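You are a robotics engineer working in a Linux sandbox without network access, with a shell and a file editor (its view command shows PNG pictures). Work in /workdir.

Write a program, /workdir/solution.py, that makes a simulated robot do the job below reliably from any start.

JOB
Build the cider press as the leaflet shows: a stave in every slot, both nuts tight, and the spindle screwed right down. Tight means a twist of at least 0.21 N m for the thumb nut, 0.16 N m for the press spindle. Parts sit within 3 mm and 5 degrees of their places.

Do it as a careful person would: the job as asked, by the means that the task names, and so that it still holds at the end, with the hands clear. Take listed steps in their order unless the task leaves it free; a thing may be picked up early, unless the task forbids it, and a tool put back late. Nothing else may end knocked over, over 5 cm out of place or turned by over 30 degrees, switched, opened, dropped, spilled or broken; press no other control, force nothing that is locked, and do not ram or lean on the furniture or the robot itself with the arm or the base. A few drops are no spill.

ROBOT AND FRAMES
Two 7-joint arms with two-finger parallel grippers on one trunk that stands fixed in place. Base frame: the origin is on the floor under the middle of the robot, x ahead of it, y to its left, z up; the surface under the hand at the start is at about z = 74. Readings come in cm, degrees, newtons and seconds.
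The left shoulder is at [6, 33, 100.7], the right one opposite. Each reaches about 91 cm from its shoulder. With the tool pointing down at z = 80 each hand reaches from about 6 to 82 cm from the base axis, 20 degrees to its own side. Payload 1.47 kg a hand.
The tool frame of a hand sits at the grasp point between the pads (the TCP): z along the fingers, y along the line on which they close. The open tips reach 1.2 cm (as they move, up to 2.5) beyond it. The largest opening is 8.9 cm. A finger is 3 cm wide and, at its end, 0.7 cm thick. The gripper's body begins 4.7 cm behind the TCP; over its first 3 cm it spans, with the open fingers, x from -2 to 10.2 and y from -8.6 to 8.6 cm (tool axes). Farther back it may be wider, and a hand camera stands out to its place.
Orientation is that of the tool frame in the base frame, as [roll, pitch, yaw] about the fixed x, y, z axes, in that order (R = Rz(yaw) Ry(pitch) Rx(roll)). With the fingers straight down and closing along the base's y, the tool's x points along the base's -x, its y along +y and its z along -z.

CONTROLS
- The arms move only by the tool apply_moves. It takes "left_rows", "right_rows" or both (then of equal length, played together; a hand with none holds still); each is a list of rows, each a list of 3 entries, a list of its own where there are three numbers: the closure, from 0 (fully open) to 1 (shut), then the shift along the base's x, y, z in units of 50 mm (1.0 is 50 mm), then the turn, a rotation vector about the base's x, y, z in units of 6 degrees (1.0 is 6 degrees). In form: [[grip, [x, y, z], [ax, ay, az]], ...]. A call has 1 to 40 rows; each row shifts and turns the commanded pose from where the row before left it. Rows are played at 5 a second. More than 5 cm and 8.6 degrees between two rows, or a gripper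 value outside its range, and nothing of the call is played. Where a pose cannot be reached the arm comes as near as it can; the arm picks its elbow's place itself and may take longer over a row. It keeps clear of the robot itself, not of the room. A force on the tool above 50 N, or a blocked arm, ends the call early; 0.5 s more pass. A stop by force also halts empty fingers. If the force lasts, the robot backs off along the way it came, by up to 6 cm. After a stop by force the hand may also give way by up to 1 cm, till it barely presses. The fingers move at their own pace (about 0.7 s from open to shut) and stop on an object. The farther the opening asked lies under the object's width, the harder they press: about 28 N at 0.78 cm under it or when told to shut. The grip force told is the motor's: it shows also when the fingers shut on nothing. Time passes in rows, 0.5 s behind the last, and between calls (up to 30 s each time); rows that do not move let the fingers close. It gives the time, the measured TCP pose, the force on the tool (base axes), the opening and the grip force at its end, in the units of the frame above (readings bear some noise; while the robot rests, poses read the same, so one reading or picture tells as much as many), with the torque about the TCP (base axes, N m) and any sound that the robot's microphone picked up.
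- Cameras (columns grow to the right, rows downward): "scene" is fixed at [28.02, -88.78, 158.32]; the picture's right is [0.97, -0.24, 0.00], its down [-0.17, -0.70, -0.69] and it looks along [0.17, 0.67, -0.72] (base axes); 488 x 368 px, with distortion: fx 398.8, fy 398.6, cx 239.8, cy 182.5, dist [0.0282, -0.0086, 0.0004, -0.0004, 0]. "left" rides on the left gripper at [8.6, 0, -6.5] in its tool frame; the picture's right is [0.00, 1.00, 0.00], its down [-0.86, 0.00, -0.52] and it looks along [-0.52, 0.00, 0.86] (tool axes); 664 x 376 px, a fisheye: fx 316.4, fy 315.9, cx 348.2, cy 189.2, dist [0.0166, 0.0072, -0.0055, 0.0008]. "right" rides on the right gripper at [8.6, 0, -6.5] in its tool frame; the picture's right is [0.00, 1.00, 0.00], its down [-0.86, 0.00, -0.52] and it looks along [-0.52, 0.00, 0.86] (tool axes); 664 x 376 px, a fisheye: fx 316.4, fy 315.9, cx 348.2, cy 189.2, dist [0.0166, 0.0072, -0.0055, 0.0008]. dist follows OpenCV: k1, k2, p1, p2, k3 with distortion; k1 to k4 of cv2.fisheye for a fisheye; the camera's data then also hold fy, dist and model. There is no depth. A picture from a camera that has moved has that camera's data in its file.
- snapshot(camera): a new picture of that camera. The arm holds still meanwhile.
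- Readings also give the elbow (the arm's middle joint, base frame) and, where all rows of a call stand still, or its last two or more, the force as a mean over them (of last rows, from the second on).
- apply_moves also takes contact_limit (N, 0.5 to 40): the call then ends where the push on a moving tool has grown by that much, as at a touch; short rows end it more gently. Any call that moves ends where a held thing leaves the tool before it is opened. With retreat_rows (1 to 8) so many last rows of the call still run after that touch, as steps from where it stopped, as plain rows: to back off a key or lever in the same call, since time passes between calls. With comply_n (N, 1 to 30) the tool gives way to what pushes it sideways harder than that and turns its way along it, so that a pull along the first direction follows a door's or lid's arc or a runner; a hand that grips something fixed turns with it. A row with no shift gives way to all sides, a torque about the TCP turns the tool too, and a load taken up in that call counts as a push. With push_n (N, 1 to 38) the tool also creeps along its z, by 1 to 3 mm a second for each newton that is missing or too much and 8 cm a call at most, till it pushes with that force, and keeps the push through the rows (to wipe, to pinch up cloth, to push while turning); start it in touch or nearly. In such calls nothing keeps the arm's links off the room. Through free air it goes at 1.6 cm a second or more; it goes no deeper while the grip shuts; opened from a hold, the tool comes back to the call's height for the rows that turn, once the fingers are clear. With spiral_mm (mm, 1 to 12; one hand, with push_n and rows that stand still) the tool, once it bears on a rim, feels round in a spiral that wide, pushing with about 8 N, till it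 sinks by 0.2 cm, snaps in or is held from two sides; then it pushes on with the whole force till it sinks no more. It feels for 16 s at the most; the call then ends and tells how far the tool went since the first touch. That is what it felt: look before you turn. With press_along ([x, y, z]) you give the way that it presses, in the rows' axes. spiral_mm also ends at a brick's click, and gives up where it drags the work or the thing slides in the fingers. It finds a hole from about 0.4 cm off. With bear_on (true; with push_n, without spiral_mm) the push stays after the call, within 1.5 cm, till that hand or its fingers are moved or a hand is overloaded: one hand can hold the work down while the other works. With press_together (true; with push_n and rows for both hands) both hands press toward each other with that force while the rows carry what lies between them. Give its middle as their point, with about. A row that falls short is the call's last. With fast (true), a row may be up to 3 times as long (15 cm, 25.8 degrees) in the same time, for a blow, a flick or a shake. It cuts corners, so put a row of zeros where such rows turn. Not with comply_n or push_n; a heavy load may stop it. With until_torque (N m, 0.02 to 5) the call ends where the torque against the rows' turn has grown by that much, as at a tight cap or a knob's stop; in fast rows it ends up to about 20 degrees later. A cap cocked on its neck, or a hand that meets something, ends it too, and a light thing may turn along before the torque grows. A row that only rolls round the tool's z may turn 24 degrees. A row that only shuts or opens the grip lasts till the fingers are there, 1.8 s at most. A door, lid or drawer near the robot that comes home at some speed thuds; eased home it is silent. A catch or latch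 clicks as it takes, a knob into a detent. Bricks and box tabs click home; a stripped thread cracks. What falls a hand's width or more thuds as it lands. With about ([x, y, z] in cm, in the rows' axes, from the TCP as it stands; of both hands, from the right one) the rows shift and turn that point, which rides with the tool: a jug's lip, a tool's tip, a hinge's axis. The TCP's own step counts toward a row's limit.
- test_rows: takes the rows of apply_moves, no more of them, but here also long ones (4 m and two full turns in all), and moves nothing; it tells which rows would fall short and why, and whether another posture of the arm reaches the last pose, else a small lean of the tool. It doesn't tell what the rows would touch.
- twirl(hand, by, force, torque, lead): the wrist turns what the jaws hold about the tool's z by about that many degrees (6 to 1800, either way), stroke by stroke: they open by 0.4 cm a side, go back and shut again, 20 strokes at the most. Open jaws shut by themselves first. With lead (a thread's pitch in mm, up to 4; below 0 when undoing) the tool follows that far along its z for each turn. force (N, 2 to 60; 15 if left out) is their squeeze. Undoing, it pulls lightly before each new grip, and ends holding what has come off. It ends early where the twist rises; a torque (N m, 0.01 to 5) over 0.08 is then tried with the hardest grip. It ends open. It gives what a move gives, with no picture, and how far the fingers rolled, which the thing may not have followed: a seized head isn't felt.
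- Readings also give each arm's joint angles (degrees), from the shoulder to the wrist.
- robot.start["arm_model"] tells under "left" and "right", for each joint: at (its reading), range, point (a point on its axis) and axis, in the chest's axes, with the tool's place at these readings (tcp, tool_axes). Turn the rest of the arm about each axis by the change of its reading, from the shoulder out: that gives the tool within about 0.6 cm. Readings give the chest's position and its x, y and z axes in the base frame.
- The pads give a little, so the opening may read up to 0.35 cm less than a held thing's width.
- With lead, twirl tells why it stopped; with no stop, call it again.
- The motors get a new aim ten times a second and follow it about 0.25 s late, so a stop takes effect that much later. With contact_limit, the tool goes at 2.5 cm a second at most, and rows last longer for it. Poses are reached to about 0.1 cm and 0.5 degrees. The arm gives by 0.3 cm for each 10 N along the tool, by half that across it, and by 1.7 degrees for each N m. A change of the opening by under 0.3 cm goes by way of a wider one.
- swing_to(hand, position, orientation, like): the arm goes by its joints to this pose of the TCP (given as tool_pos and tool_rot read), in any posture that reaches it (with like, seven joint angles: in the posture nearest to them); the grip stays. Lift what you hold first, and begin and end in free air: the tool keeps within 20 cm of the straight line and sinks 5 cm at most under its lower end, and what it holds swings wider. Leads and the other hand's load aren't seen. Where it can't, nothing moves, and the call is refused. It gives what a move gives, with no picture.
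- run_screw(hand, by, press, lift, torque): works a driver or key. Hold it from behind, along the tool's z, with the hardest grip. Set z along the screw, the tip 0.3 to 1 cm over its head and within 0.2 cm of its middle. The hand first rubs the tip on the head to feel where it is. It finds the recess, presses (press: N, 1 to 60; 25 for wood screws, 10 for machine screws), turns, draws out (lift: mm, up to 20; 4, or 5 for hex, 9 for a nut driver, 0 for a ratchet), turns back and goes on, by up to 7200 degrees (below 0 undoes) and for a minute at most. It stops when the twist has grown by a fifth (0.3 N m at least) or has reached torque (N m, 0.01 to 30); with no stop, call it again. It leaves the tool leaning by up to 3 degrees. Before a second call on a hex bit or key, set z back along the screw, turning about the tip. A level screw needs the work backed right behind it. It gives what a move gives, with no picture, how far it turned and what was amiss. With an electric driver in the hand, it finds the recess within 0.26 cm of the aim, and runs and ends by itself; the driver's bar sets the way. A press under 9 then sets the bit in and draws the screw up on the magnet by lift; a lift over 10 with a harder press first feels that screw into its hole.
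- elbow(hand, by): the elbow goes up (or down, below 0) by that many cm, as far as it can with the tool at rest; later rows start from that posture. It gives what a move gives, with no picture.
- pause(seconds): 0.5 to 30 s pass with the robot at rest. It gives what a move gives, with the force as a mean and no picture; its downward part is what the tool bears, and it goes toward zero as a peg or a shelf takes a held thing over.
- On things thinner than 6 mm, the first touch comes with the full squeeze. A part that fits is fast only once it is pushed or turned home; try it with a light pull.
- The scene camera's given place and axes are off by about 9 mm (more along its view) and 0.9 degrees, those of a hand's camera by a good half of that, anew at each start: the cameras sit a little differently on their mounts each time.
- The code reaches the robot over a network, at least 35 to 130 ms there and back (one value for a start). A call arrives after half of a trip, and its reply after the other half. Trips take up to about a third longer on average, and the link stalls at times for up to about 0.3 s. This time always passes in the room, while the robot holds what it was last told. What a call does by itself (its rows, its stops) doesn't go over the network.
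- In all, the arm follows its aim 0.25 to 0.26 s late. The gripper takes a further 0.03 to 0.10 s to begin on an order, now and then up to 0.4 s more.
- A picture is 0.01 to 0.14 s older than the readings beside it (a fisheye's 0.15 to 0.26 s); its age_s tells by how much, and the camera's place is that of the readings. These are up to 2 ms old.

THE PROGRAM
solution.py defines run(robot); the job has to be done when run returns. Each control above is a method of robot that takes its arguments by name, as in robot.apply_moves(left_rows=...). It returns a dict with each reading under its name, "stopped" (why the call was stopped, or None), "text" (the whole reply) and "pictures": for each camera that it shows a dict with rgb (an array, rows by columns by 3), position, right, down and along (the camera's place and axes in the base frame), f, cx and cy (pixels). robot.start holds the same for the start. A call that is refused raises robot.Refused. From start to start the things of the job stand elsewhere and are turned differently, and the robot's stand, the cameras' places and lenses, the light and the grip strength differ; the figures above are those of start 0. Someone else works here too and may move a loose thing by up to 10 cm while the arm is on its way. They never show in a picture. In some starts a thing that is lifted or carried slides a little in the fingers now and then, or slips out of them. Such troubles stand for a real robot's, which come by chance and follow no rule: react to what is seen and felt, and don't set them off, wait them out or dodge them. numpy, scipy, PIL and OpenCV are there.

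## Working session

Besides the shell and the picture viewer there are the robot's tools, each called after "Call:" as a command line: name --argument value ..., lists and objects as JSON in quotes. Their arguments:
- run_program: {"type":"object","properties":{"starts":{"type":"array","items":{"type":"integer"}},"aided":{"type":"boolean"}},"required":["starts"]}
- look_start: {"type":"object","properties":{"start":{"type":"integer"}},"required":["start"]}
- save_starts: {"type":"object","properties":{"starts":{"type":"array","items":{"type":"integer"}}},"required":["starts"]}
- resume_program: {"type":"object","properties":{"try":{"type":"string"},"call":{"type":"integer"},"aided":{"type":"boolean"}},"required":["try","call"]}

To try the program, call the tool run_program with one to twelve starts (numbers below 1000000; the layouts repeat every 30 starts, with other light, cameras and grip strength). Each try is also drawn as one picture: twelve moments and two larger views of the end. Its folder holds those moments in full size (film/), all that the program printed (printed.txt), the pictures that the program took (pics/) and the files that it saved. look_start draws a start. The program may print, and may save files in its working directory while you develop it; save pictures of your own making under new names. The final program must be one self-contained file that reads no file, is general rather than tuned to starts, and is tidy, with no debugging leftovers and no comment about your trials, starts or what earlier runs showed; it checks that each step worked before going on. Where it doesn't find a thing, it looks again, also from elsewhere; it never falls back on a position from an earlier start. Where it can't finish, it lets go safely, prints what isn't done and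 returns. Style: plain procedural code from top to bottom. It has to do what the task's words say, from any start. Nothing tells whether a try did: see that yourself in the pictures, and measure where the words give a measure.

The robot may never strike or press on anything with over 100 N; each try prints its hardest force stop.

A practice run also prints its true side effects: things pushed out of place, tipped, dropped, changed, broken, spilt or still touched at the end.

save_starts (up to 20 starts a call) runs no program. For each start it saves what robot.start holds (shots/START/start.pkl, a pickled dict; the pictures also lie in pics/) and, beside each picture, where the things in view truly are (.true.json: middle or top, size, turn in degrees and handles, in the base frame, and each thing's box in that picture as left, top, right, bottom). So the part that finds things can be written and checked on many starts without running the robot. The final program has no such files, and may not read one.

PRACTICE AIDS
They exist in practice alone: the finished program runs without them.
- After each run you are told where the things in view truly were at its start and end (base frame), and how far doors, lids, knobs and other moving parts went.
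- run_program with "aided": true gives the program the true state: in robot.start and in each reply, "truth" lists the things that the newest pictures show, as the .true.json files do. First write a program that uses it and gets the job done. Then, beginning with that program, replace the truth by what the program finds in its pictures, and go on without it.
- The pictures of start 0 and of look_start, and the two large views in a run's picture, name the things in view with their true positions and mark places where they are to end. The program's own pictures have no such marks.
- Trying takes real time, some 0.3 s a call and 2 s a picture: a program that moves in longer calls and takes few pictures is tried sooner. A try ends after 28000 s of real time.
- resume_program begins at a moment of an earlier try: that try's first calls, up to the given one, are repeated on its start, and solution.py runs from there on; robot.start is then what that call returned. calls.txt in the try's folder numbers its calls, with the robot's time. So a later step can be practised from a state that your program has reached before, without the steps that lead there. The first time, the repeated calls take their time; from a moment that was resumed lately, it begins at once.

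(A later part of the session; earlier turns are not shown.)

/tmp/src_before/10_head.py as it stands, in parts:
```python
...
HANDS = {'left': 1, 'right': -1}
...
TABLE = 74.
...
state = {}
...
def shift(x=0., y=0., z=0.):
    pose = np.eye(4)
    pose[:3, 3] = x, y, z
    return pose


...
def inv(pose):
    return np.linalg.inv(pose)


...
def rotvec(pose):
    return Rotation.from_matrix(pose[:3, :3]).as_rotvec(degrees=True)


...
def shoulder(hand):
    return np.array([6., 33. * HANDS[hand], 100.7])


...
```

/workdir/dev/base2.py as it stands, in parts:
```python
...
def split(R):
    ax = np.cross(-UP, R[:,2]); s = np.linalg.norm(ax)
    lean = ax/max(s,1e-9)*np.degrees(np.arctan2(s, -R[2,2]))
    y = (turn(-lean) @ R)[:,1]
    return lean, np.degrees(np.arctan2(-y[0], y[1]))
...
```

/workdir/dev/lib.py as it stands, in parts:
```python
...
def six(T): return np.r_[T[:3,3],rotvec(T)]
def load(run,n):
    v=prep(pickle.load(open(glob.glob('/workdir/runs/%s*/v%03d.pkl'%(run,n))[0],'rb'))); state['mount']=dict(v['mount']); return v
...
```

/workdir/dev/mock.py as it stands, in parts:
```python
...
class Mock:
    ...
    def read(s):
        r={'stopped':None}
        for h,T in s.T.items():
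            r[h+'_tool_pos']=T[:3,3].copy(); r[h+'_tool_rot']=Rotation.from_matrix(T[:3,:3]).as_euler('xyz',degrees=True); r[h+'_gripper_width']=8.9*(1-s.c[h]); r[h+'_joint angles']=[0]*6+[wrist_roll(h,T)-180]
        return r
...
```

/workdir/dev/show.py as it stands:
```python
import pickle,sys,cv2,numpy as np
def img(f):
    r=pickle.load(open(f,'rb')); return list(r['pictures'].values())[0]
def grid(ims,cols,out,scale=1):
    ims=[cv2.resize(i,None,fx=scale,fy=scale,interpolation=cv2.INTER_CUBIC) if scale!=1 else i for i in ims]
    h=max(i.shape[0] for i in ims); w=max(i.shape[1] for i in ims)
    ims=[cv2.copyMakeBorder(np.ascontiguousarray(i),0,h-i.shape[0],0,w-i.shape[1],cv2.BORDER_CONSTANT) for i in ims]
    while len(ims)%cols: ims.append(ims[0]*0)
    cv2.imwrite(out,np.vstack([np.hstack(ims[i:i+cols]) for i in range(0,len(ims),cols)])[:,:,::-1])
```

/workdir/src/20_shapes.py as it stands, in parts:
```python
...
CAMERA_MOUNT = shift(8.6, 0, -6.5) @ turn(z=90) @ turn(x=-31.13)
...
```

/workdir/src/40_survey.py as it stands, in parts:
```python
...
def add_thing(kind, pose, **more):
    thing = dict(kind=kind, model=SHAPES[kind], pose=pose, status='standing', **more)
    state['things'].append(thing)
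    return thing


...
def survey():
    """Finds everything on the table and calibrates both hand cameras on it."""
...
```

```bash
cd /workdir; cat src/50_plan.py
```

```text
# ---------------------------------------------------------------- choosing grips

# width: between the pads; band: the heights on the part that they may hold; spots: where, in its plan;
# step: the turn from one equal grip to the next; lead: how far it slides into its place.
PARTS = {
    'plate': dict(width=1.59, band=(3.3, 6.1), spots=[(0, 0)], step=15, lead=0.),
    'spacer': dict(width=4.8, band=(.8, 3.), spots=[(0, 0)], step=15, lead=4.7),
    'thrust block': dict(width=3.75, band=(.8, 2.7), spots=[(0, 0)], step=15, lead=1.7),
    'stave': dict(width=1., band=(7.6, 9.6), spots=[(0, 0)], step=180, lead=1.8),
    'hoop': dict(width=1.81, band=(.6, 2.05), spots=[(0, 6.3), (0, -6.3)], step=30, lead=1.05),
    'beam': dict(width=3.6, band=(.6, 2.2), spots=[(0, 0), (3.5, 0)], step=180, lead=3.6),
    'nut': dict(width=2.9, band=(.35, 1.6), spots=[(0, 0)], step=15, lead=.6),
    'spindle': dict(width=4.86, band=(6., 7.7), spots=[(0, 0)], step=60, lead=3.4),
}
# For a part that has tipped over: the width, the grip's turns about the part's z, y and z again, places on the
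# part's axis, and the band of heights over such a place.
TIPPED_GRIPS = {
    'spacer': [(4.8, (0, 90, 0), (1.4, 1.8), (-1.28, 1.5)), (3.02, (0, 90, 90), (1.51,), (-1.28, 1.5))],
    'thrust block': [(3.75, (0, 90, 0), (1.4, 1.8), (-1.28, 1.5)), (3.2, (0, 90, 90), (1.6,), (-1.1, 1.5)),
                     (3.75, (0, 180, 0), (2.7,), (.5, 2.7))],
    'stave': [(2.36, (90, 90, 0), (8.1, 6.5, 4.8), (-.33, .48)), (1., (0, 90, 0), (8.1, 6.5, 4.8), (-.6, 1.18))],
    'beam': [(2.6, (90, 90, 90), (1.3,), (-1., 1.6)), (3.6, (0, 180, 0), (2.2,), (.3, 2.2))],
    'nut': [(2.9, (0, 90, 0), (1.2, 1.45), (-1.15, 1.5)), (1.6, (0, 90, 90), (.8,), (-1., 1.5)),
            (2.9, (0, 180, 0), (1.6,), (.2, 1.85))],
    'spindle': [(5.38, (30, 90, 0), (6.4,), (-1.28, 1.5)), (2.54, (30, 90, 0), (4.7, 4.2), (-.9, 1.2)),
                (2.54, (0, 90, 0), (4.7, 4.2), (-.9, 1.2)), (4.86, (0, 180, 0), (7.7,), (.2, 1.4))],
}
REVERSIBLE = 'stave', 'spacer'
PITCHES = 0, -10, 10, -20, 20, -28, 28, -36, 36, -45, -57
HOVER = 7.
WIDE_GAP = 1.6
NARROW_GAP = .8


def grip_pose(width, band, pitch):
    """The tool's pose over the origin, with the lowest corner of the pads at the foot of the band."""
    (low, high), side, angle = band, 1 if pitch > 0 else -1, np.radians(abs(pitch))
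    aside = min(1.5 * np.cos(angle), (high - low) / 3 / max(np.tan(angle), 1e-6))
    return shift(-side * aside, 0, low) @ pointing_down(0, pitch) @ shift(-1.5 * side, 0, -fingertip(width))


def top_grips(kind):
    """Grips from above on an upright part: the width, the tool's pose in the part's frame, and a cost."""
    width, band = PARTS[kind]['width'], PARTS[kind]['band']
    return [(width, shift(*spot) @ grip_pose(width, band, pitch), abs(spot[0]) + .3 * bool(pitch) - .01 * pitch)
            for spot in PARTS[kind]['spots'] for pitch in PITCHES]


@functools.lru_cache(None)
def all_grips(kind):
    """Those too for a part that has tipped over, less any in which the hand would meet the part."""
    grips = [(width, turn(z=yaw) @ shift(z=place) @ turn(y=side) @ turn(z=spin) @ grip_pose(width, band, pitch),
              .3 * rank) for width, (yaw, tip, spin), places, band in TIPPED_GRIPS.get(kind, [])
             for rank, place in enumerate(places) for side in {tip, 360 - tip} for pitch in PITCHES]
    part = [dict(model=SHAPES[kind], pose=np.eye(4))]
    return top_grips(kind) + [grip for grip in grips
                              if not occupied(apply(grip[1], np.concatenate(hand_points(grip[0] + .3))), part).any()]


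def alike(kind, pose, flips=False):
    """The poses that are the same as this one for such a part."""
    poses = [pose @ turn(z=yaw) for yaw in range(0, 360, PARTS[kind]['step'])]
    return poses + [pose @ upside_down(SHAPES[kind]) for pose in poses if flips and kind in REVERSIBLE]


def surroundings(ignored):
    """Maps to check a hand against: each with whether it is for the fingers, and the cost of reaching into it."""
    return [(height_map(margin, ignored if fingers else []), fingers, cost) for margin, fingers, cost in (
        (.05, True, np.inf), (.5, False, np.inf), (.5, True, 1.), (1.1, False, 1.5), (2., False, .5))]


def pose_cost(hand, tool, widths, maps, lift):
    """How awkward a pose is that the tool comes down to from lift above; infinite if it cannot be taken."""
    lean = np.degrees(np.arccos(np.clip(-tool[2, 2], -1, 1)))
    if lean > 65 or abs(tool[2, 1]) > .35:
        return np.inf
    reach = min(spare_reach(hand, tool), spare_reach(hand, shift(z=lift) @ tool))
    roll = abs(wrist_roll(hand, tool) - 180)
    if reach < -.3 or roll > 160 - max(lean - 25, 0) or lift_needed(maps[-1][0], tool, forearm_points(hand, tool)) > 0:
        return np.inf
    cost = max(3 - reach, 0) ** 2 / 3 + (roll / 170) ** 4 + (lean / 31) ** 2 + 20 * tool[2, 1] ** 2
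    for heights, fingers, penalty in maps:
        if cost < np.inf and lift_needed(heights, tool, hand_points(*widths)[not fingers]) > 0:
            cost += penalty
    return cost


def best_pose(hand, poses, grip, gap, maps, lift):
    """Which of a part's poses suits the hand best with this grip, after its cost."""
    width, tool, _ = grip
    costs = [pose_cost(hand, pose @ tool, (width, width + gap), maps, lift) for pose in poses]
    return min(costs), poses[np.argmin(costs)]


def suits(hand, poses, grip, maps):
    """Whether the hand can take this grip with ease in one of a part's poses."""
    width, tool, _ = grip
    return any(pose_cost(hand, pose @ tool, (width, width + WIDE_GAP), maps, HOVER) < 6 for pose in poses)


def plan(parts, grips, goals, lead, gap=WIDE_GAP, skew=0):
    """The best choice of part, hand and grip to bring one of the parts to one of the goals; None if there is none.

    With a skew the fingers come down askew, and turn the part as they shut.
    """
    kind, starts = parts[0]['kind'], []
    for part in parts:
        maps, poses = surroundings([part]), alike(kind, part['pose'] @ turn(z=skew), flips=True)
        for hand, (number, grip) in itertools.product(HANDS, enumerate(grips)):
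            cost, start = best_pose(hand, poses, grip, gap, maps, HOVER)
            cost += grip[2] + .4 * (hand not in state['out']) + .02 * np.linalg.norm((start - goals[0])[:3, 3])
            cost += 3 * sum(np.abs(start @ grip[1] - failed)[:3, :3].max() < .1 for failed in part.get('failed', []))
            starts.append((cost, hand, number, part, start))
    staves = [thing for thing in state['things'] if thing['kind'] == 'stave' and kind == 'hoop']
    maps, ends, least, best = surroundings(parts + staves), {}, np.inf, None
    for cost, hand, number, part, start in sorted(starts, key=lambda start: start[0]):
        if cost < least:
            if (hand, number) not in ends:
                ends[hand, number] = best_pose(hand, goals, grips[number], NARROW_GAP, maps,
                                               11. if kind == 'stave' else lead + 2)
            if cost + ends[hand, number][0] < least:
                least = cost + ends[hand, number][0]
                best = dict(part=part, hand=hand, width=grips[number][0], tool=grips[number][1], gap=gap, lead=lead,
                            turned=inv(part['pose']) @ start, goal=ends[hand, number][1])
                best['cost'] = least  # DEV
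    return best


def with_room(part, poses, margin):
    """Those of the poses in which the part would be margin away from everything else."""
    heights, points = height_map(margin, [part]), points_of(part)
    return [pose for pose in poses if lift_needed(heights, pose, points) < .5]


def room_map(part):
    """How far each place of the table is from everything but the part."""
    return cv2.distanceTransform((height_map(0., [part]) <= TABLE).astype(np.uint8), cv2.DIST_L2, 5) / 10


def free_places(part):
    """For each hand, the three roomiest places of the table in its reach, near the part and the press."""
    room, between = room_map(part), (part['pose'] + state['base']['pose'])[:3, 3] / 2
    places = sorted(plane(np.arange(20, 90, 2), np.arange(-50, 51, 2), TABLE).reshape(-1, 3),
                    key=lambda place: .1 * np.linalg.norm(place - between) - min(room[map_cells(place)], 11))
    chosen = []
    for (hand, count), place in itertools.product(zip(HANDS, (3, 6)), places):
        if (len(chosen) < count and on_table(place, 5.) and 35 < np.hypot(*(place - shoulder(hand))[:2]) < 68
                and all(np.linalg.norm(place - other) > 8 for other in chosen)):
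            chosen.append(place)
    return chosen


def handy(part, poses, aims):
    """Those of the poses from which a hand could well bring the part to one of the aims."""
    kind, maps = part['kind'], surroundings([part])
    ways = [(hand, grip) for hand in HANDS for grip in all_grips(kind) if suits(hand, aims, grip, maps)]
    return [pose for pose in poses
            if any(suits(hand, alike(kind, pose, flips=True), grip, maps) for hand, grip in ways)]


def free_poses(part):
    """Lists of poses for the part at free places: upright, half-way up if it is overturned, and tilted as it is.

    Tilted poses from which an earlier list can be reached come first. The spindle is not stood on its tip.
    """
    kind, model, tilts = part['kind'], part['model'], [part['pose']]
    if part['pose'][2, 2] < .2 and kind not in REVERSIBLE:
        tilts.insert(0, turn(y=90))
    places = [shift(*place) @ turn(z=yaw) for place in free_places(part) for yaw in range(0, 360, 20)]
    if kind == 'spindle':
        aims = alike(kind, state['base']['pose'] @ shift(z=SPINDLE_START))
    else:
        aims = with_room(part, places, 2.)
        yield aims
    anywhere = []
    for tilt in tilts:
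        tilt = shift(*-apply(tilt, model['middle'])[:2], -apply(tilt, model['edges'][:, 0])[:, 2].min()) @ tilt
        poses = with_room(part, [place @ tilt for place in places[::2]], 3.)
        good = [pose for place in handy(part, poses, aims) for pose in alike(kind, place, flips=True)]
        yield good
        aims = aims + good
        anywhere.append([pose for place in poses for pose in alike(kind, place, flips=True)])
    yield from anywhere


def plan_stopover(part):
    """A way to set a part that lies awkwardly down at a free place, from where it can be taken as usual."""
    kind = part['kind']
    tries = [(WIDE_GAP, 0), (NARROW_GAP, 0)]
    for skew in 25, -25, 40, -40:
        if kind == 'stave':
            tries.append((2., skew))
        swept = [part['pose'] @ turn(z=yaw) for yaw in np.linspace(0, skew, 8)]
        if kind == 'beam' and len(with_room(part, swept, 1.)) == len(swept):
            tries.append((FULL_OPEN - PARTS[kind]['width'], skew))
    for goals in filter(None, free_poses(part)):
        for gap, skew in tries:
            choice = plan([part], all_grips(kind), goals, 0., gap, skew)
            if choice:
                return choice
    return None


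def plan_drag(part):
    """For a part that is hemmed in: a hand, a pose of its shut fingers on the part, and the roomiest way out."""
    points, middle, maps = apply(part['pose'], points_of(part)), middle_of(part), surroundings([part])
    heights, room = height_map(0., [part]), room_map(part)
    top = shift(*middle[:2], apply(part['pose'], cloud(part['model']['widest'], 1.))[:, 2].max())
    tools = [top @ turn(z=yaw) @ grip_pose(0, (0, .1), pitch) for yaw in range(0, 360, 15) for pitch in PITCHES]
    starts = [(pose_cost(hand, tool, (0,), maps, HOVER), hand, tool) for hand in HANDS for tool in tools]
    starts = sorted([start for start in starts if start[0] < np.inf], key=lambda start: start[0])
    ways = [length * turn(z=yaw)[:3, 0] for length in (4, 8) for yaw in range(0, 360, 15)]
    offset = middle - state['base']['pose'][:3, 3]
    for way in sorted(ways, key=lambda way: .2 * np.linalg.norm(offset + way) - room[map_cells(points + way)].min()):
        steps = [shift(*way * share) for share in np.linspace(1, .2, 7)]
        if on_table(middle + way, 4.) and all(lift_needed(heights, step, points) < .5 for step in steps):
            for _, hand, tool in starts:
                if all(pose_cost(hand, step @ tool, (0,), maps, HOVER) < np.inf for step in steps):
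                    return part, hand, tool, way
    return None


def choose(parts, goal):
    """The next carry towards the goal, or None. Parts that have gone astray come first: they may lie in the way."""
    kind = parts[0]['kind']
    grips = all_grips(kind) if kind == 'spindle' else top_grips(kind)
    for group in filter(None, ([part for part in parts if part['status'] == 'astray'], parts)):
        direct = group, grips, alike(kind, goal), PARTS[kind]['lead']
        choice = plan(*direct) or plan(*direct, NARROW_GAP) or next(filter(None, map(plan_stopover, group)), None)
        if choice:
            return choice
    others = [thing for thing in state['things'] if thing['status'] == 'astray' and thing['kind'] != kind]
    return next(filter(None, map(plan_stopover, others)), None)
```

```bash
cd /workdir; cat src/60_handle.py src/90_run.py src/05_dev.txt dev/build.py
```

```text
# ---------------------------------------------------------------- keeping track of parts

def sight(part, views, half=3., least=0.):
    """Finds a standing part again near where it was, a stave by its rack; gives how far it has moved, or None.

    A move of less than least is taken for an error of measuring.
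    """
    thing = part.get('rack', part)
    staves = [other for other in state['things'] if other.get('rack') is thing]
    model = rack_shape([stave['at'] for stave in staves]) if staves else part['model']
    before = thing['pose']
    pose = find(model, views, before[:2, 3], (half, half), own=[thing, *staves], expected=before)
    if pose is None:
        return None
    period, yaw = thing['model']['period'], rotvec(inv(before) @ pose)[2]
    pose = pose @ turn(z=-period * round(yaw / period) if period else -yaw)
    corners = model['edges'][:, 0]
    moved = np.linalg.norm(apply(pose, corners) - apply(before, corners), axis=1).max()
    dev_note('sight', thing['kind'], round(moved, 2), dev_six(pose))  # DEV
    if moved >= least:
        thing['pose'] = pose
        for stave in staves:
            stave['pose'] = pose @ shift(*stave['at'], 1.)
    return moved


def known_besides(part):
    return [thing for thing in landmarks() if thing is not part]


def locate(part, views, centre, half):
    """Finds a part in the pictures, however it lies; gives how well they bear that out, 0 if it is not there."""
    if 'rack' in part:
        sight(part, views, half)
    model, known, heights = part['model'], known_besides(part), height_map(.5, [part])
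    poses = hunt(model, views, known, centre, half)
    poses += [pose @ upside_down(model) for pose in poses] + [part['pose'], part['origin']]
    poses = [fit(model, pose, views, [.5, .5, .5, 5, 5, 5], reaches=(3, 2.5, 1.5, 1.5))[0] for pose in poses]
    # Of poses that fit alike, one that rests on something wins, and then an upright one.
    pose = max(poses, key=lambda pose: (edge_hits(model, pose, views, known) - .45).sum()
               * (30 + pose[2, 2] + 20 * np.clip(lift_needed(heights, pose, points_of(part)), -1, 0)))
    dev_note('   evidence', [(round((edge_hits(model, f, views, known) - .45).sum()), round(f[2, 2], 1)) for f in poses])  # DEV
    dev_note('locate', part['kind'], round(support(model, pose, views, known), 2), apply(pose, model['middle']), 'tilt', round(np.degrees(np.arccos(np.clip(pose[2, 2], -1, 1))), 1))  # DEV
    dev_truth(part, pose)  # DEV
    borne = support(model, pose, views, known)
    if borne < .52:
        return 0
    part['pose'] = shift(z=max(TABLE - apply(pose, model['edges'][:, 0])[:, 2].min(), 0)) @ pose
    part.pop('rack', None)
    return borne


def review(views, place):
    """Loose parts near the place count as missing if the pictures do not show them where they were."""
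    for part in state['things']:
        if (part['kind'] in PARTS and part['status'] in ('standing', 'astray') and 'rack' not in part
                and np.hypot(*(middle_of(part) - place)[:2]) < 15):
            hits = edge_hits(part['model'], part['pose'], views, known_besides(part))
            dev_note('review', part['kind'], round(len(hits) / len(part['model']['edges']), 1), round(hits.mean(), 2))  # DEV
            if len(hits) > len(part['model']['edges']) and hits.mean() < .3:
                part.update(status='missing', origin=part['pose'])


def look_round(part, place):
    """Looks for a part from all round a place, and again from round the part if it is farther off or in doubt."""
    for _ in range(2):
        hand = min(HANDS, key=lambda hand: np.linalg.norm(place - shoulder(hand)) - 10 * (hand in state['out']))
        views = views_round(hand, place, 26)
        borne = len(views) > 1 and locate(part, views, place, 20.)
        if not borne:
            return False
        review(views, place)
        place, before = middle_of(part), place
        if borne > .7 and np.linalg.norm(place - before) < 11:
            break
    return True


def search(part):
    """Looks for a missing part where it was last, below that, where it came from, and on the whole table."""
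    for hand in state['out']:
        rise(hand, 5.)
    last = middle_of(part)
    below = [np.r_[last[:2], TABLE + 5]] if last[2] > TABLE + 10 else []
    found = any(look_round(part, place) for place in [last, *below, part['origin'][:3, 3]])
    for turn_number in range(2):
        found = found or (locate(part, overview(turn_number), state['base']['pose'][:3, 3], 60.)
                          and look_round(part, middle_of(part)))
    if not found:
        raise Trouble('the %s is nowhere to be seen' % part['kind'])
    part['status'] = 'astray'


def fit_height(hand, model, pose, offsets, yaws=(0,)):
    """Measures in a new picture where along the vertical a part is; gives its pose and how well that is borne out."""
    views = [look(hand)]
    pose = best_of(model, [shift(z=z) @ pose @ turn(z=yaw) for z in offsets for yaw in yaws], views)
    freedom = [.03, .03, .2, 0, 0, 5 * (len(yaws) > 1)]
    return fit(model, pose, views, freedom, axes=shift(*pose[:3, 3]), reaches=(2.5, 1.5, 1.5))


def sits(part, goal):
    """Whether the part was seen upright at the goal, or screwed in below it.

    The plate must lie truer than the rest, since two more parts sit on its stem with some play.
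    """
    error = middle_of(part) - apply(goal, part['model']['middle'])
    slack = {'plate': .14, 'hoop': .2}.get(part['kind'], .25)
    return np.hypot(*error[:2]) < slack and -2 < error[2] < .4 and part['pose'][2, 2] > np.cos(np.radians(5))


# ---------------------------------------------------------------- handling parts

TOUCH = 4.


def grasp(choice):
    """Comes down on the chosen part and grips it. A standing part is checked in a picture on the way and below."""
    hand, part, width = choice['hand'], choice['part'], choice['width']
    standing = part['status'] == 'standing'
    part.update(status='missing', origin=part['pose'])
    use(hand)
    set_fingers(hand, width + choice['gap'])
    travel(hand, shift(z=HOVER) @ part['pose'] @ choice['turned'] @ choice['tool'])
    moved = sight(part, [look(hand)]) if standing else 0
    if moved is not None and moved < .5:
        tool = part['pose'] @ choice['turned'] @ choice['tool']
        if (move(hand, [shift(z=1.) @ tool], step=.5, contact_limit=TOUCH)
                or move(hand, [tool], step=.3, rest=3, contact_limit=TOUCH)):
            raise Mishap('the fingers touched something on their way down to the %s' % part['kind'])
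        moved = sight(part, [look(hand)], least=.5) if standing else 0
    if moved is None or moved >= .5:
        part['status'] = 'missing' if moved is None else 'standing'
        raise Mishap('the %s is not where it was' % part['kind'])
    # The pads centre the part and set it square, so only errors in their own plane remain.
    error = inv(tool_pose(hand)) @ tool
    dev_note('grip error', dev_six(error))  # DEV
    part['grip'] = nudge(np.r_[error[:3, 3], rotvec(error)] * [1, 0, 1, 0, 1, 0]) @ inv(choice['tool'])
    set_fingers(hand, 0)
    dev_note('gripped', opening(hand), state['now'][hand + '_gripper_force'], state['now'][hand + '_force'])  # DEV
    if not -.4 < opening(hand) - width < .3:
        set_fingers(hand, width + choice['gap'])
        raise Mishap('the fingers did not close on the %s as expected' % part['kind'])
    if standing and part['kind'] == 'hoop':
        # Pads that shut on its wall swing it a little.
        pose = fit(part['model'], part['pose'], [look(hand)], flat_freedom(part['model']))[0]
        before = part['grip']  # DEV
        part['grip'] = shift(*(inv(tool_pose(hand)) @ pose - part['grip'])[:3, 3]) @ part['grip']
        dev_note('swung', (part['grip'] - before)[:3, 3])  # DEV
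    part.pop('rack', None)
    state['held'][hand] = part


def ease_down(hand, target, point):
    """Comes down to the target in guarded steps, till point (tool frame) lies true or something is touched."""
    height = (tool_pose(hand) - target)[2, 3]
    for left in [height] * bool(height > 1.5) + [left for left in (1., .4) if left < height] + [0] * 3:
        aim = shift(z=left) @ target
        stopped = move(hand, [aim], step=.5 if left > .5 else .2, contact_limit=TOUCH)
        error = apply(tool_pose(hand), point) - apply(aim, point)
        if stopped or (left == 0 and np.hypot(*error[:2]) < .06):
            break
    dev_note('   ease', round(left, 1), error, rotvec(tool_pose(hand) @ inv(aim)))  # DEV


def depth_left(part, goal):
    return (part['pose'] - goal)[2, 3]


def slide_in(hand, part, goal, lead):
    """Lowers the held part onto its seat, feeling for the way in where it catches; True once it is there."""
    for _ in range(4):
        rise(hand, -depth_left(part, goal) - .5, step=.13, contact_limit=TOUCH)
        caught = depth_left(part, goal)
        dev_note('slide', round(caught, 2), state['now'][hand + '_force'], state['now'][hand + '_torque'])  # DEV
        if not lead or caught < min(.6 * lead, 1.1):
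            return True
        if part['kind'] == 'stave':
            rise(hand, -caught, step=.1, contact_limit=2 * TOUCH)
        elif part['kind'] in ('beam', 'nut', 'spindle'):
            feel('apply_moves', hand, push_n=8, spiral_mm=3, press_along=[0, 0, -1])
        dev_note('pushed', round(depth_left(part, goal), 2), state['now'][hand + '_force'], state['now']['stopped'])  # DEV
        if depth_left(part, goal) > caught - .25:
            break
    move(hand, [], rest=3)
    pose, borne = fit_height(hand, part['model'], part['pose'], np.arange(-1.5, .1, .07))
    dev_note('slid', round((pose - part['pose'])[2, 3], 2), round(borne, 2))  # DEV
    return borne > .5 and (pose - goal)[2, 3] < .25


def let_go(hand):
    del state['held'][hand]
    set_fingers(hand, opening(hand) + NARROW_GAP)
    rise(hand, 3., rest=3)


def insert(hand, goal, lead):
    """Brings the held part over the goal, lines it up and slides it in."""
    part = state['held'][hand]
    travel(hand, shift(z=lead + 1.5) @ goal @ inv(part['grip']))
    for aside in 0, .15, -.15, .3, -.3:
        ease_down(hand, shift(z=lead + .7) @ goal @ shift(aside) @ inv(part['grip']), part['grip'][:3, 3])
        if slide_in(hand, part, goal, lead):
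            return
        rise(hand, lead + 1.2 - depth_left(part, goal), step=.5, rest=3)
    raise Mishap('the %s does not go into its place' % part['kind'])


def put(hand, goal, lead):
    """Puts the held part at the goal, lets go and checks it in a picture."""
    part = state['held'][hand]
    way = (goal - part['pose'])[:3, 3]
    if part['kind'] == 'hoop' and (np.abs(way) < [.6, .6, .15]).all():
        # It is on the staves already, and lifting it might draw one of them out.
        move(hand, [shift(*way[:2]) @ tool_pose(hand)], step=.1, rest=3, contact_limit=TOUCH)
    else:
        insert(hand, goal, lead)
    let_go(hand)
    model, reaches = IN_PRESS[part['kind']], (6, 4, 2.5, 1.5) if part['kind'] == 'hoop' else (3, 2, 1.5)
    pose, borne = fit(model, goal, [look(hand)], flat_freedom(model, .3, 2), reaches=reaches)
    dev_note('check', part['kind'], round(borne, 2), dev_six(inv(goal) @ pose))  # DEV
    part['pose'] = pose
    if borne > .4 and sits(part, goal):
        part['status'] = 'standing'


def set_down(hand):
    """Puts what the hand holds on a free place of the table."""
    call('pause', seconds=1.)
    use(hand)
    part = state['held'][hand]
    grip, maps = (opening(hand), inv(part['grip']), 0), surroundings([part])
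    for goals in filter(None, free_poses(part)):
        cost, goal = best_pose(hand, goals, grip, NARROW_GAP, maps, 3.)
        if cost < np.inf:
            return put(hand, goal, 0.)
    raise Trouble('there is no free place for the %s' % part['kind'])


def carry(choice):
    """Takes the chosen part to the chosen goal; a grip that fails is remembered."""
    part = choice['part']
    dev_note('PLAN', part['kind'], choice['hand'], round(choice['cost'], 1), choice['width'], choice['gap'], 'lead', choice['lead'], 'leans', [round(np.degrees(np.arccos(np.clip(-(p @ choice['tool'])[2, 2], -1, 1)))) for p in (part['pose'] @ choice['turned'], choice['goal'])], dev_six(choice['goal']))  # DEV
    part.setdefault('failed', []).append(part['pose'] @ choice['turned'] @ choice['tool'])
    grasp(choice)
    put(choice['hand'], choice['goal'], choice['lead'])
    part['failed'].pop()


def drag(parts):
    """Draws one of the parts out into the open under the fingertips."""
    choice = next(filter(None, (plan_drag(part) for part in parts if 'rack' not in part)), None)
    if not choice:
        raise Trouble('no hand can bring the %s to its place' % parts[0]['kind'])
    part, hand, tool, way = choice
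    dev_note('DRAG', part['kind'], hand, middle_of(part), way, 'lean', round(np.linalg.norm(lean_and_yaw(tool)[0])))  # DEV
    part.update(status='missing', origin=part['pose'])
    use(hand)
    set_fingers(hand, 0)
    travel(hand, shift(z=HOVER) @ tool)
    if not move(hand, [shift(z=1.) @ tool], step=.5, contact_limit=TOUCH):
        rise(hand, -2., step=.13, contact_limit=TOUCH)
    dev_note('   touched', (tool_pose(hand) - tool)[:3, 3], state['now'][hand + '_force'])  # DEV
    move(hand, [shift(*way) @ tool_pose(hand)], step=.25, push_n=4, press_along=[0, 0, -1])
    dev_note('   dragged', (tool_pose(hand) - tool)[:3, 3], state['now'][hand + '_force'])  # DEV
    part['pose'] = shift(*way) @ part['pose']


# ---------------------------------------------------------------- screwing

def screw(part, tight, pitch, torque):
    """Turns a nut or the spindle down, a turn at a time, till it bears the torque at the height tight."""
    kind, model = part['kind'], IN_PRESS[part['kind']]
    grip, maps = top_grips(kind)[0], surroundings([part])
    starts = {hand: best_pose(hand, alike(kind, part['pose']), grip, WIDE_GAP, maps, 3.) for hand in HANDS}
    hand = min(HANDS, key=lambda hand: starts[hand][0] + .4 * (hand not in state['out']))
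    use(hand)
    set_fingers(hand, grip[0] + WIDE_GAP)
    travel(hand, shift(z=3.) @ starts[hand][1] @ grip[1])
    part.update(status='missing', origin=part['pose'], pose=shift(*part['pose'][:3, 3]))
    stopped = None
    for _ in range(16):
        pose, borne = fit_height(hand, model, part['pose'], np.arange(-.6, .5, .07), range(0, model['period'] or 1, 6))
        dev_note('screw', kind, round(borne, 2), round(pose[2, 3] - tight, 2), dev_six(pose))  # DEV
        if borne < .35:
            raise Mishap('the %s is not seen on its thread' % kind)
        part['pose'] = pose
        down = pose[2, 3] < tight + .22
        if down and stopped and 'torque' in stopped:
            rise(hand, 3.)
            return
        # A stop short of the end is a thread that jams: it is eased by half a turn.
        by = -180 if stopped and not down else 360
        tool = best_pose(hand, alike(kind, pose), grip, WIDE_GAP, maps, 0.)[1] @ grip[1]
        move(hand, [tool], step=.5, contact_limit=TOUCH)
        move(hand, [tool], rest=1)
        stopped = feel('twirl', hand, by=by, lead=np.sign(by) * pitch * 10, torque=torque)['stopped']
        dev_note('twirl', by, stopped, dev_six(inv(tool) @ tool_pose(hand)), state['now'][hand + '_joint angles'][6])  # DEV
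        set_fingers(hand, grip[0] + WIDE_GAP)
    raise Trouble('the %s does not come tight' % kind)


# ---------------------------------------------------------------- the job

def install(kind, goal, thread=None):
    """Brings a part of this kind to the goal, and screws it down if it has a thread. Mishaps are put right."""
    loose = [thing for thing in state['things'] if thing['kind'] == kind and thing['status'] != 'installed']
    for _ in range(24):
        missing = [thing for thing in state['things'] if thing['status'] == 'missing']
        placed = [part for part in loose if sits(part, goal)]
        try:
            if state['held']:
                set_down(*state['held'])
            elif missing:
                search(missing[0])
            elif not placed:
                choice = choose(loose, goal)
                if choice:
                    carry(choice)
                else:
                    drag(loose)
            else:
                if thread:
                    screw(placed[0], *thread)
                placed[0]['status'] = 'installed'
                return placed[0]
        except Mishap as mishap:
            print('Trying again, as %s.' % mishap)
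            dev_note('MISHAP', mishap)  # DEV
    raise Trouble('the %s is not in its place after many tries' % kind)


def build(undone):
    """The leaflet's steps in their order; each is struck off the list once it is done."""
    base = state['base']['pose']
    plate = install('plate', base @ shift(z=DECK))
    undone.remove('plate')
    install('spacer', plate['pose'] @ shift(z=1.43))
    undone.remove('spacer')
    install('thrust block', plate['pose'] @ shift(z=4.45))
    undone.remove('thrust block')
    slots = [base @ turn(z=30 * k) @ shift(6, 0, 3) @ turn(z=90) for k in range(12)]
    for slot in sorted(slots, key=lambda slot: -slot[0, 3]):
        install('stave', slot)
    undone.remove('staves')
    install('hoop', base @ shift(z=11.55))
    undone.remove('hoop')
    install('beam', base @ shift(z=15) @ turn(z=90))
    undone.remove('beam')
    for side in 1, -1:
        install('nut', base @ shift(0, side * POST, 18), (TABLE + 17.25, .125, .3))
    undone.remove('nuts')
    install('spindle', base @ shift(z=SPINDLE_START), (TABLE + 12.72, .4, .24))
    undone.remove('spindle')


def clear_away():
    """Lets go of whatever is still held, on the table if that can be reached, and takes the hands aside."""
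    for hand in list(state['held']):
        with contextlib.suppress(Trouble):
            set_down(hand)
        if state['held'].pop(hand, None):
            rise(hand, TABLE - tool_pose(hand)[2, 3], step=.5, contact_limit=TOUCH)
            set_fingers(hand, opening(hand) + NARROW_GAP)
    for hand in list(state['out']):
        with contextlib.suppress(Trouble):
            park(hand)


def run(robot):
    state.clear()
    state.update(robot=robot, now=dict(robot.start), things=[], base=None, held={}, aim={}, out=set(HANDS),
                 closure=dict.fromkeys(HANDS, 0.), mount=dict.fromkeys(HANDS, CAMERA_MOUNT),
                 table=(np.zeros(2), np.zeros(2)), random=np.random.default_rng(0))
    for hand in HANDS:
        add_thing('arm base', shift(*shoulder(hand)[:2], TABLE))
    undone = ['plate', 'spacer', 'thrust block', 'staves', 'hoop', 'beam', 'nuts', 'spindle']
    try:
        survey()
        pickle.dump(dev_world(), open('world.pkl', 'wb'))  # DEV
        build(undone)
        print('The press is built.')
        dev_side_view()  # DEV
    except Trouble as trouble:
        print('Stopping, as %s. Not done: %s.' % (trouble, ', '.join(undone)))
        dev_note('TROUBLE', trouble)  # DEV
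    clear_away()

import pickle, os
np.set_printoptions(precision=2, suppress=True, linewidth=250, legacy='1.25')
_views = []
def dev_note(*words):
    with open('log.txt', 'a') as f:
        print('[%d %.0fs]' % (state.get('calls', 0), state['now'].get('time_s', 0)), *words, file=f)
def dev_six(pose):
    return np.r_[pose[:3, 3], rotvec(pose)]
def dev_world():
    def plain(t):
        return {k: ([i for i, o in enumerate(state['things']) if o is v][0]) if k == 'rack' else v for k, v in t.items() if k != 'model'}
    return dict(things=[plain(t) for t in state['things']], mount=dict(state['mount']), tone=state.get('table tone'),
                held={h: [i for i, o in enumerate(state['things']) if o is p][0] for h, p in state['held'].items()},
                closure=dict(state['closure']), out=set(state['out']), table=state['table'])
def dev_keep(view):
    _views.append(1)
    pickle.dump(dict(view, mount=dict(state['mount']), world=dev_world(), truth=state['now'].get('truth')), open('v%03d.pkl' % len(_views), 'wb'))
    dev_note('picture', len(_views))
def dev_truth(part, expected):
    T = [t for t in state['now'].get('truth') or [] if part['kind'].split()[0] in t['name']]
    if T:
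        m = apply(expected, [0, 0, {'thrust block': 1.6}.get(part['kind'], part['model']['edges'][:, 0, 2].max() / 2)])
        t = min(T, key=lambda t: np.linalg.norm(np.array(t['centre']) - m))
        dev_note('   truth', part['kind'], t['centre'], 'off', (np.array(t['centre']) - m), 'tilt', t.get('tilt'))
def dev_side_view():
    hand = list(state['out'])[0]
    set_fingers(hand, 0)
    centre = apply(state['base']['pose'], [0, 0, 12.5])
    heights, points = height_map(2.), np.concatenate(hand_points(0))
    for distance, pitch in itertools.product((18, 21, 24), (38, 30)):
        tool = pointing_down(0, pitch)
        tool = shift(*(centre - apply(tool @ CAMERA_MOUNT, [0, -.25 * distance, distance]))) @ tool
        dev_note('side', distance, pitch, spare_reach(hand, tool), lift_needed(heights, tool, points), wrist_roll(hand, tool))
        if spare_reach(hand, tool) > 1 and lift_needed(heights, tool, points) < 0 and 15 < wrist_roll(hand, tool) < 345:
            with contextlib.suppress(Mishap):
                travel(hand, tool)
                look(hand)
            break
import glob,sys,re
final=len(sys.argv)>1 and sys.argv[1]=='final'
parts=[open(f).read() for f in sorted(glob.glob('/workdir/src/*.py'))]
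if not final: parts.insert(1,open('/workdir/src/05_dev.txt').read())
s=''.join(parts)
if final: s=''.join(l for l in s.splitlines(True) if '# DEV' not in l)
else: s=s.replace("    state['now'].update(reply)\n","    state['now'].update(reply)\n    state['calls'] = state.get('calls', 0) + 1\n")
open('/workdir/solution.py','w').write(s); compile(s,'s','exec'); print(len(s.splitlines()),'lines')
```

```bash
cd /workdir; nproc; ps aux | grep sv.py | head -3; cat > dev/sv2.py <<'E'
# verbose survey replay
exec(open('/workdir/dev/lib.py').read())
dz=float(sys.argv[1]); d=sys.argv[2]
r=d.split('/')[-1]; V=[load(r,n) for n in range(1,19)]
try: w=pickle.load(open(d+'/world.pkl','rb'))
except OSError: w=None
def overview(n=0): return [dict(v) for v in V[:8]]
def views_round(hand,c,n): return [v for v in V[8:] if v['hand']==hand] if w else []
true=(w or V[-1])['mount']
print('true mounts',[six(inv(CAMERA_MOUNT)@m) for m in true.values()])
state.clear(); state.update(things=[],base=None,out=set(HANDS),mount={h:CAMERA_MOUNT@shift(z=-dz*np.sign((inv(CAMERA_MOUNT)@true[h])[2,3])) for h in HANDS})
for hand in HANDS: add_thing('arm base', shift(*shoulder(hand)[:2], TABLE))
_adj=adjust
def adjust(*a,**k):
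    _adj(*a,**k)
    if k.get('mounts'): print('   mount err',[six(inv(true[h])@m) for h,m in state['mount'].items()], 'n views',len(a[1]), six(a[0][0]['pose']))
try: survey()
except Trouble as e: print(r,e)
if w: print([(t['kind'],np.r_[t['pose'][:2,3],rotvec(t['pose'])[2]]) for t in w['things'][2:15]])
E
OMP_NUM_THREADS=1 timeout 400 python3 dev/sv2.py 0 runs/031_start240 | grep -v candidate > /tmp/a.txt &
OMP_NUM_THREADS=1 timeout 400 python3 dev/sv2.py .8 runs/031_start263 > /tmp/b.txt; wait; cat /tmp/a.txt; head -40 /tmp/b.txt
```

```text
2
agent    11333  0.0  0.0   7696  3168 ?        S    06:19   0:00 timeout 570 python3 dev/sv.py 0 runs/031_start266 runs/031_start240 runs/031_start241 runs/031_start242 runs/031_start258 runs/031_start259
agent    11453  0.0  0.0   4320  2680 ?        S    06:24   0:00 grep sv.py
true mounts [array([-0.06, -0.42, -0.79,  0.11, -0.32, -0.1 ]), array([ 0.84, -0.06,  0.09, -0.77, -0.11, -0.37])]
   mount err [array([-0.32,  0.33, -0.02, -0.06, -0.11,  0.  ]), array([-0.48,  0.36,  0.04,  0.19, -0.04,  0.05])] n views 7 [53.2 -9.5 74.   0.   0.   0. ]
find leaflet
   mount err [array([-0.35,  0.37, -0.02, -0.01, -0.11,  0.01]), array([-0.49,  0.27,  0.02,  0.11, -0.04,  0.01])] n views 8 [53.21 -9.48 74.    0.    0.    0.  ]
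find rack
   mount err [array([-0.41,  0.32, -0.01, -0.04, -0.09,  0.01]), array([-0.52,  0.2 , -0.01,  0.05, -0.05,  0.01])] n views 8 [53.23 -9.43 74.    0.    0.   -0.  ]
find rack
   mount err [array([-0.49,  0.31,  0.  , -0.07, -0.05,  0.02]), array([-0.59,  0.18, -0.02,  0.  , -0.02,  0.02])] n views 8 [53.22 -9.39 74.    0.    0.   -0.01]
find beam
   mount err [array([-0.53,  0.33, -0.02, -0.02, -0.07,  0.  ]), array([-0.63,  0.14, -0.03,  0.02, -0.02,  0.01])] n views 8 [53.26 -9.34 74.    0.    0.    0.  ]
find hoop
   mount err [array([-0.6 ,  0.32, -0.03, -0.  , -0.07, -0.  ]), array([-0.67,  0.12, -0.04,  0.05, -0.02,  0.01])] n views 8 [53.3  -9.29 74.    0.    0.    0.  ]
find plate
   mount err [array([-0.67,  0.33, -0.03,  0.01, -0.03,  0.  ]), array([-0.72,  0.1 , -0.04,  0.05, -0.02,  0.01])] n views 8 [53.31 -9.25 74.    0.    0.    0.  ]
find spindle
   mount err [array([-0.72,  0.33, -0.03,  0.02, -0.03,  0.01]), array([-0.77,  0.08, -0.04,  0.06, -0.02,  0.02])] n views 8 [53.32 -9.19 74.    0.    0.   -0.  ]
find spacer
   mount err [array([-0.77,  0.32, -0.03,  0.01, -0.04,  0.01]), array([-0.81,  0.07, -0.04,  0.06, -0.03,  0.02])] n views 8 [53.33 -9.14 74.    0.    0.   -0.  ]
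find thrust block
   mount err [array([-0.82,  0.32, -0.03,  0.02, -0.04,  0.01]), array([-0.86,  0.04, -0.04,  0.06, -0.03,  0.02])] n views 8 [53.35 -9.09 74.    0.    0.   -0.  ]
find nut
   mount err [array([-0.87,  0.31, -0.02,  0.03, -0.04,  0.01]), array([-0.9 ,  0.02, -0.04,  0.07, -0.02,  0.02])] n views 8 [53.36 -9.05 74.    0.    0.    0.  ]
find nut
   mount err [array([-0.91,  0.3 , -0.02,  0.03, -0.03,  0.01]), array([-0.94, -0.01, -0.04,  0.06, -0.03,  0.02])] n views 8 [53.38 -9.   74.    0.    0.   -0.  ]
   mount err [array([-0.69,  0.2 , -0.01, -0.1 , -0.01,  0.02]), array([-0.73, -0.23, -0.06, -0.3 , -0.02, -0.03])] n views 18 [53.33 -9.25 74.    0.    0.    0.04]
mounts [array([-0.75, -0.21, -0.8 ,  0.01, -0.33, -0.08]), array([ 0.11, -0.28,  0.03, -1.07, -0.13, -0.4 ])]
things [('base', array([53.33, -9.25,  0.04]), 0.54), ('leaflet', array([ 76.83, -12.79,   1.51]), 0.44), ('rack', array([ 42.44,  15.21, -77.72]), 0.62), ('rack', array([ 43.99, -33.19, -82.78]), 0.6), ('beam', array([ 67.41,  40.22, -86.52]), 0.78), ('hoop', array([62.16, 15.72, -0.5 ]), 0.65), ('plate', array([ 49.74, -53.26,  -0.5 ]), 0.81), ('spindle', array([ 65.03, -32.47,  -5.08]), 0.59), ('spacer', array([ 56.49, -27.56,  -0.5 ]), 0.7), ('thrust block', array([ 34.58, -35.12,  -0.5 ]), 0.52), ('nut', array([52.8 , 29.54, -0.5 ]), 0.74), ('nut', array([46.33, 33.7 , -0.5 ]), 0.75), ('holder', array([ 63.82, -45.2 ,   0.17]), 0.75)]
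031_start240 the pictures of the base do not agree
[('base', array([ 53.5 , -10.  ,   0.01])), ('leaflet', array([ 76.83, -12.79,   1.51])), ('rack', array([ 42.61,  14.46, -77.57])), ('rack', array([ 44.17, -33.92, -82.83])), ('beam', array([ 67.57,  39.48, -86.49])), ('hoop', array([62.34, 14.97, -0.5 ])), ('plate', array([ 49.91, -53.93,  -0.5 ])), ('spindle', array([ 65.17, -33.22,  -4.97])), ('spacer', array([ 56.66, -28.29,  -0.5 ])), ('thrust block', array([ 34.74, -35.84,  -0.5 ])), ('nut', array([52.97, 28.78, -0.5 ])), ('nut', array([46.49, 32.93, -0.5 ])), ('holder', array([ 63.97, -45.93,  -0.14]))]
true mounts [array([ 0.17, -0.05,  1.03, -0.16, -0.22,  0.14]), array([-0.38, -0.07, -0.03, -0.25,  0.4 , -0.25])]
  candidate 0.37 [48.88 -1.98 74.    0.    0.   -0.08]
  candidate 0.4 [ 48.69  -0.72  74.     0.     0.   -11.31]
  candidate 0.5 [47.82 -1.92 74.    0.    0.    0.16]
  candidate 0.38 [47.88 -0.56 74.    0.    0.    0.05]
  candidate 0.28 [48.14 -2.06 74.    0.    0.   14.82]
  candidate 0.33 [48.72 -0.39 74.    0.    0.    0.14]
  candidate 0.89 [48.76 -0.56 74.    0.    0.   -0.15]
  candidate 0.82 [49.02 -0.45 74.    0.    0.   -0.12]
  candidate 0.31 [ 50.15  -2.18  74.     0.     0.   -10.39]
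  candidate 0.38 [47.61 -1.15 74.    0.    0.   14.89]
  candidate 0.64 [48.99 -0.18 74.    0.    0.   -0.15]
  candidate 0.72 [48.64 -0.21 74.    0.    0.   -0.27]
  candidate 0.31 [48.61 -1.88 74.    0.    0.   15.29]
  candidate 0.33 [ 46.98  -0.17  74.     0.     0.   -15.03]
  candidate 0.37 [48.88 -1.98 74.    0.    0.   -0.08]
  candidate 0.4 [ 48.69  -0.72  74.     0.     0.   -11.31]
  candidate 0.5 [47.82 -1.92 74.    0.    0.    0.16]
  candidate 0.38 [47.88 -0.56 74.    0.    0.    0.05]
  candidate 0.28 [48.14 -2.06 74.    0.    0.   14.82]
  candidate 0.33 [48.72 -0.39 74.    0.    0.    0.14]
  candidate 0.89 [48.76 -0.56 74.    0.    0.   -0.15]
  candidate 0.82 [49.02 -0.45 74.    0.    0.   -0.12]
  candidate 0.31 [ 50.15  -2.18  74.     0.     0.   -10.39]
  candidate 0.38 [47.61 -1.15 74.    0.    0.   14.89]
  candidate 0.64 [48.99 -0.18 74.    0.    0.   -0.15]
  candidate 0.72 [48.64 -0.21 74.    0.    0.   -0.27]
  candidate 0.31 [48.61 -1.88 74.    0.    0.   15.29]
  candidate 0.33 [ 46.98  -0.17  74.     0.     0.   -15.03]
  candidate 0.37 [48.88 -1.98 74.    0.    0.   -0.08]
  candidate 0.4 [ 48.69  -0.72  74.     0.     0.   -11.31]
  candidate 0.5 [47.82 -1.92 74.    0.    0.    0.16]
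  candidate 0.38 [47.88 -0.56 74.    0.    0.    0.05]
  candidate 0.28 [48.14 -2.06 74.    0.    0.   14.82]
  candidate 0.33 [48.72 -0.39 74.    0.    0.    0.14]
  candidate 0.89 [48.76 -0.56 74.    0.    0.   -0.15]
  candidate 0.82 [49.02 -0.45 74.    0.    0.   -0.12]
  candidate 0.31 [ 50.15  -2.18  74.     0.     0.   -10.39]
  candidate 0.38 [47.61 -1.15 74.    0.    0.   14.89]
  candidate 0.64 [48.99 -0.18 74.    0.    0.   -0.15]
```

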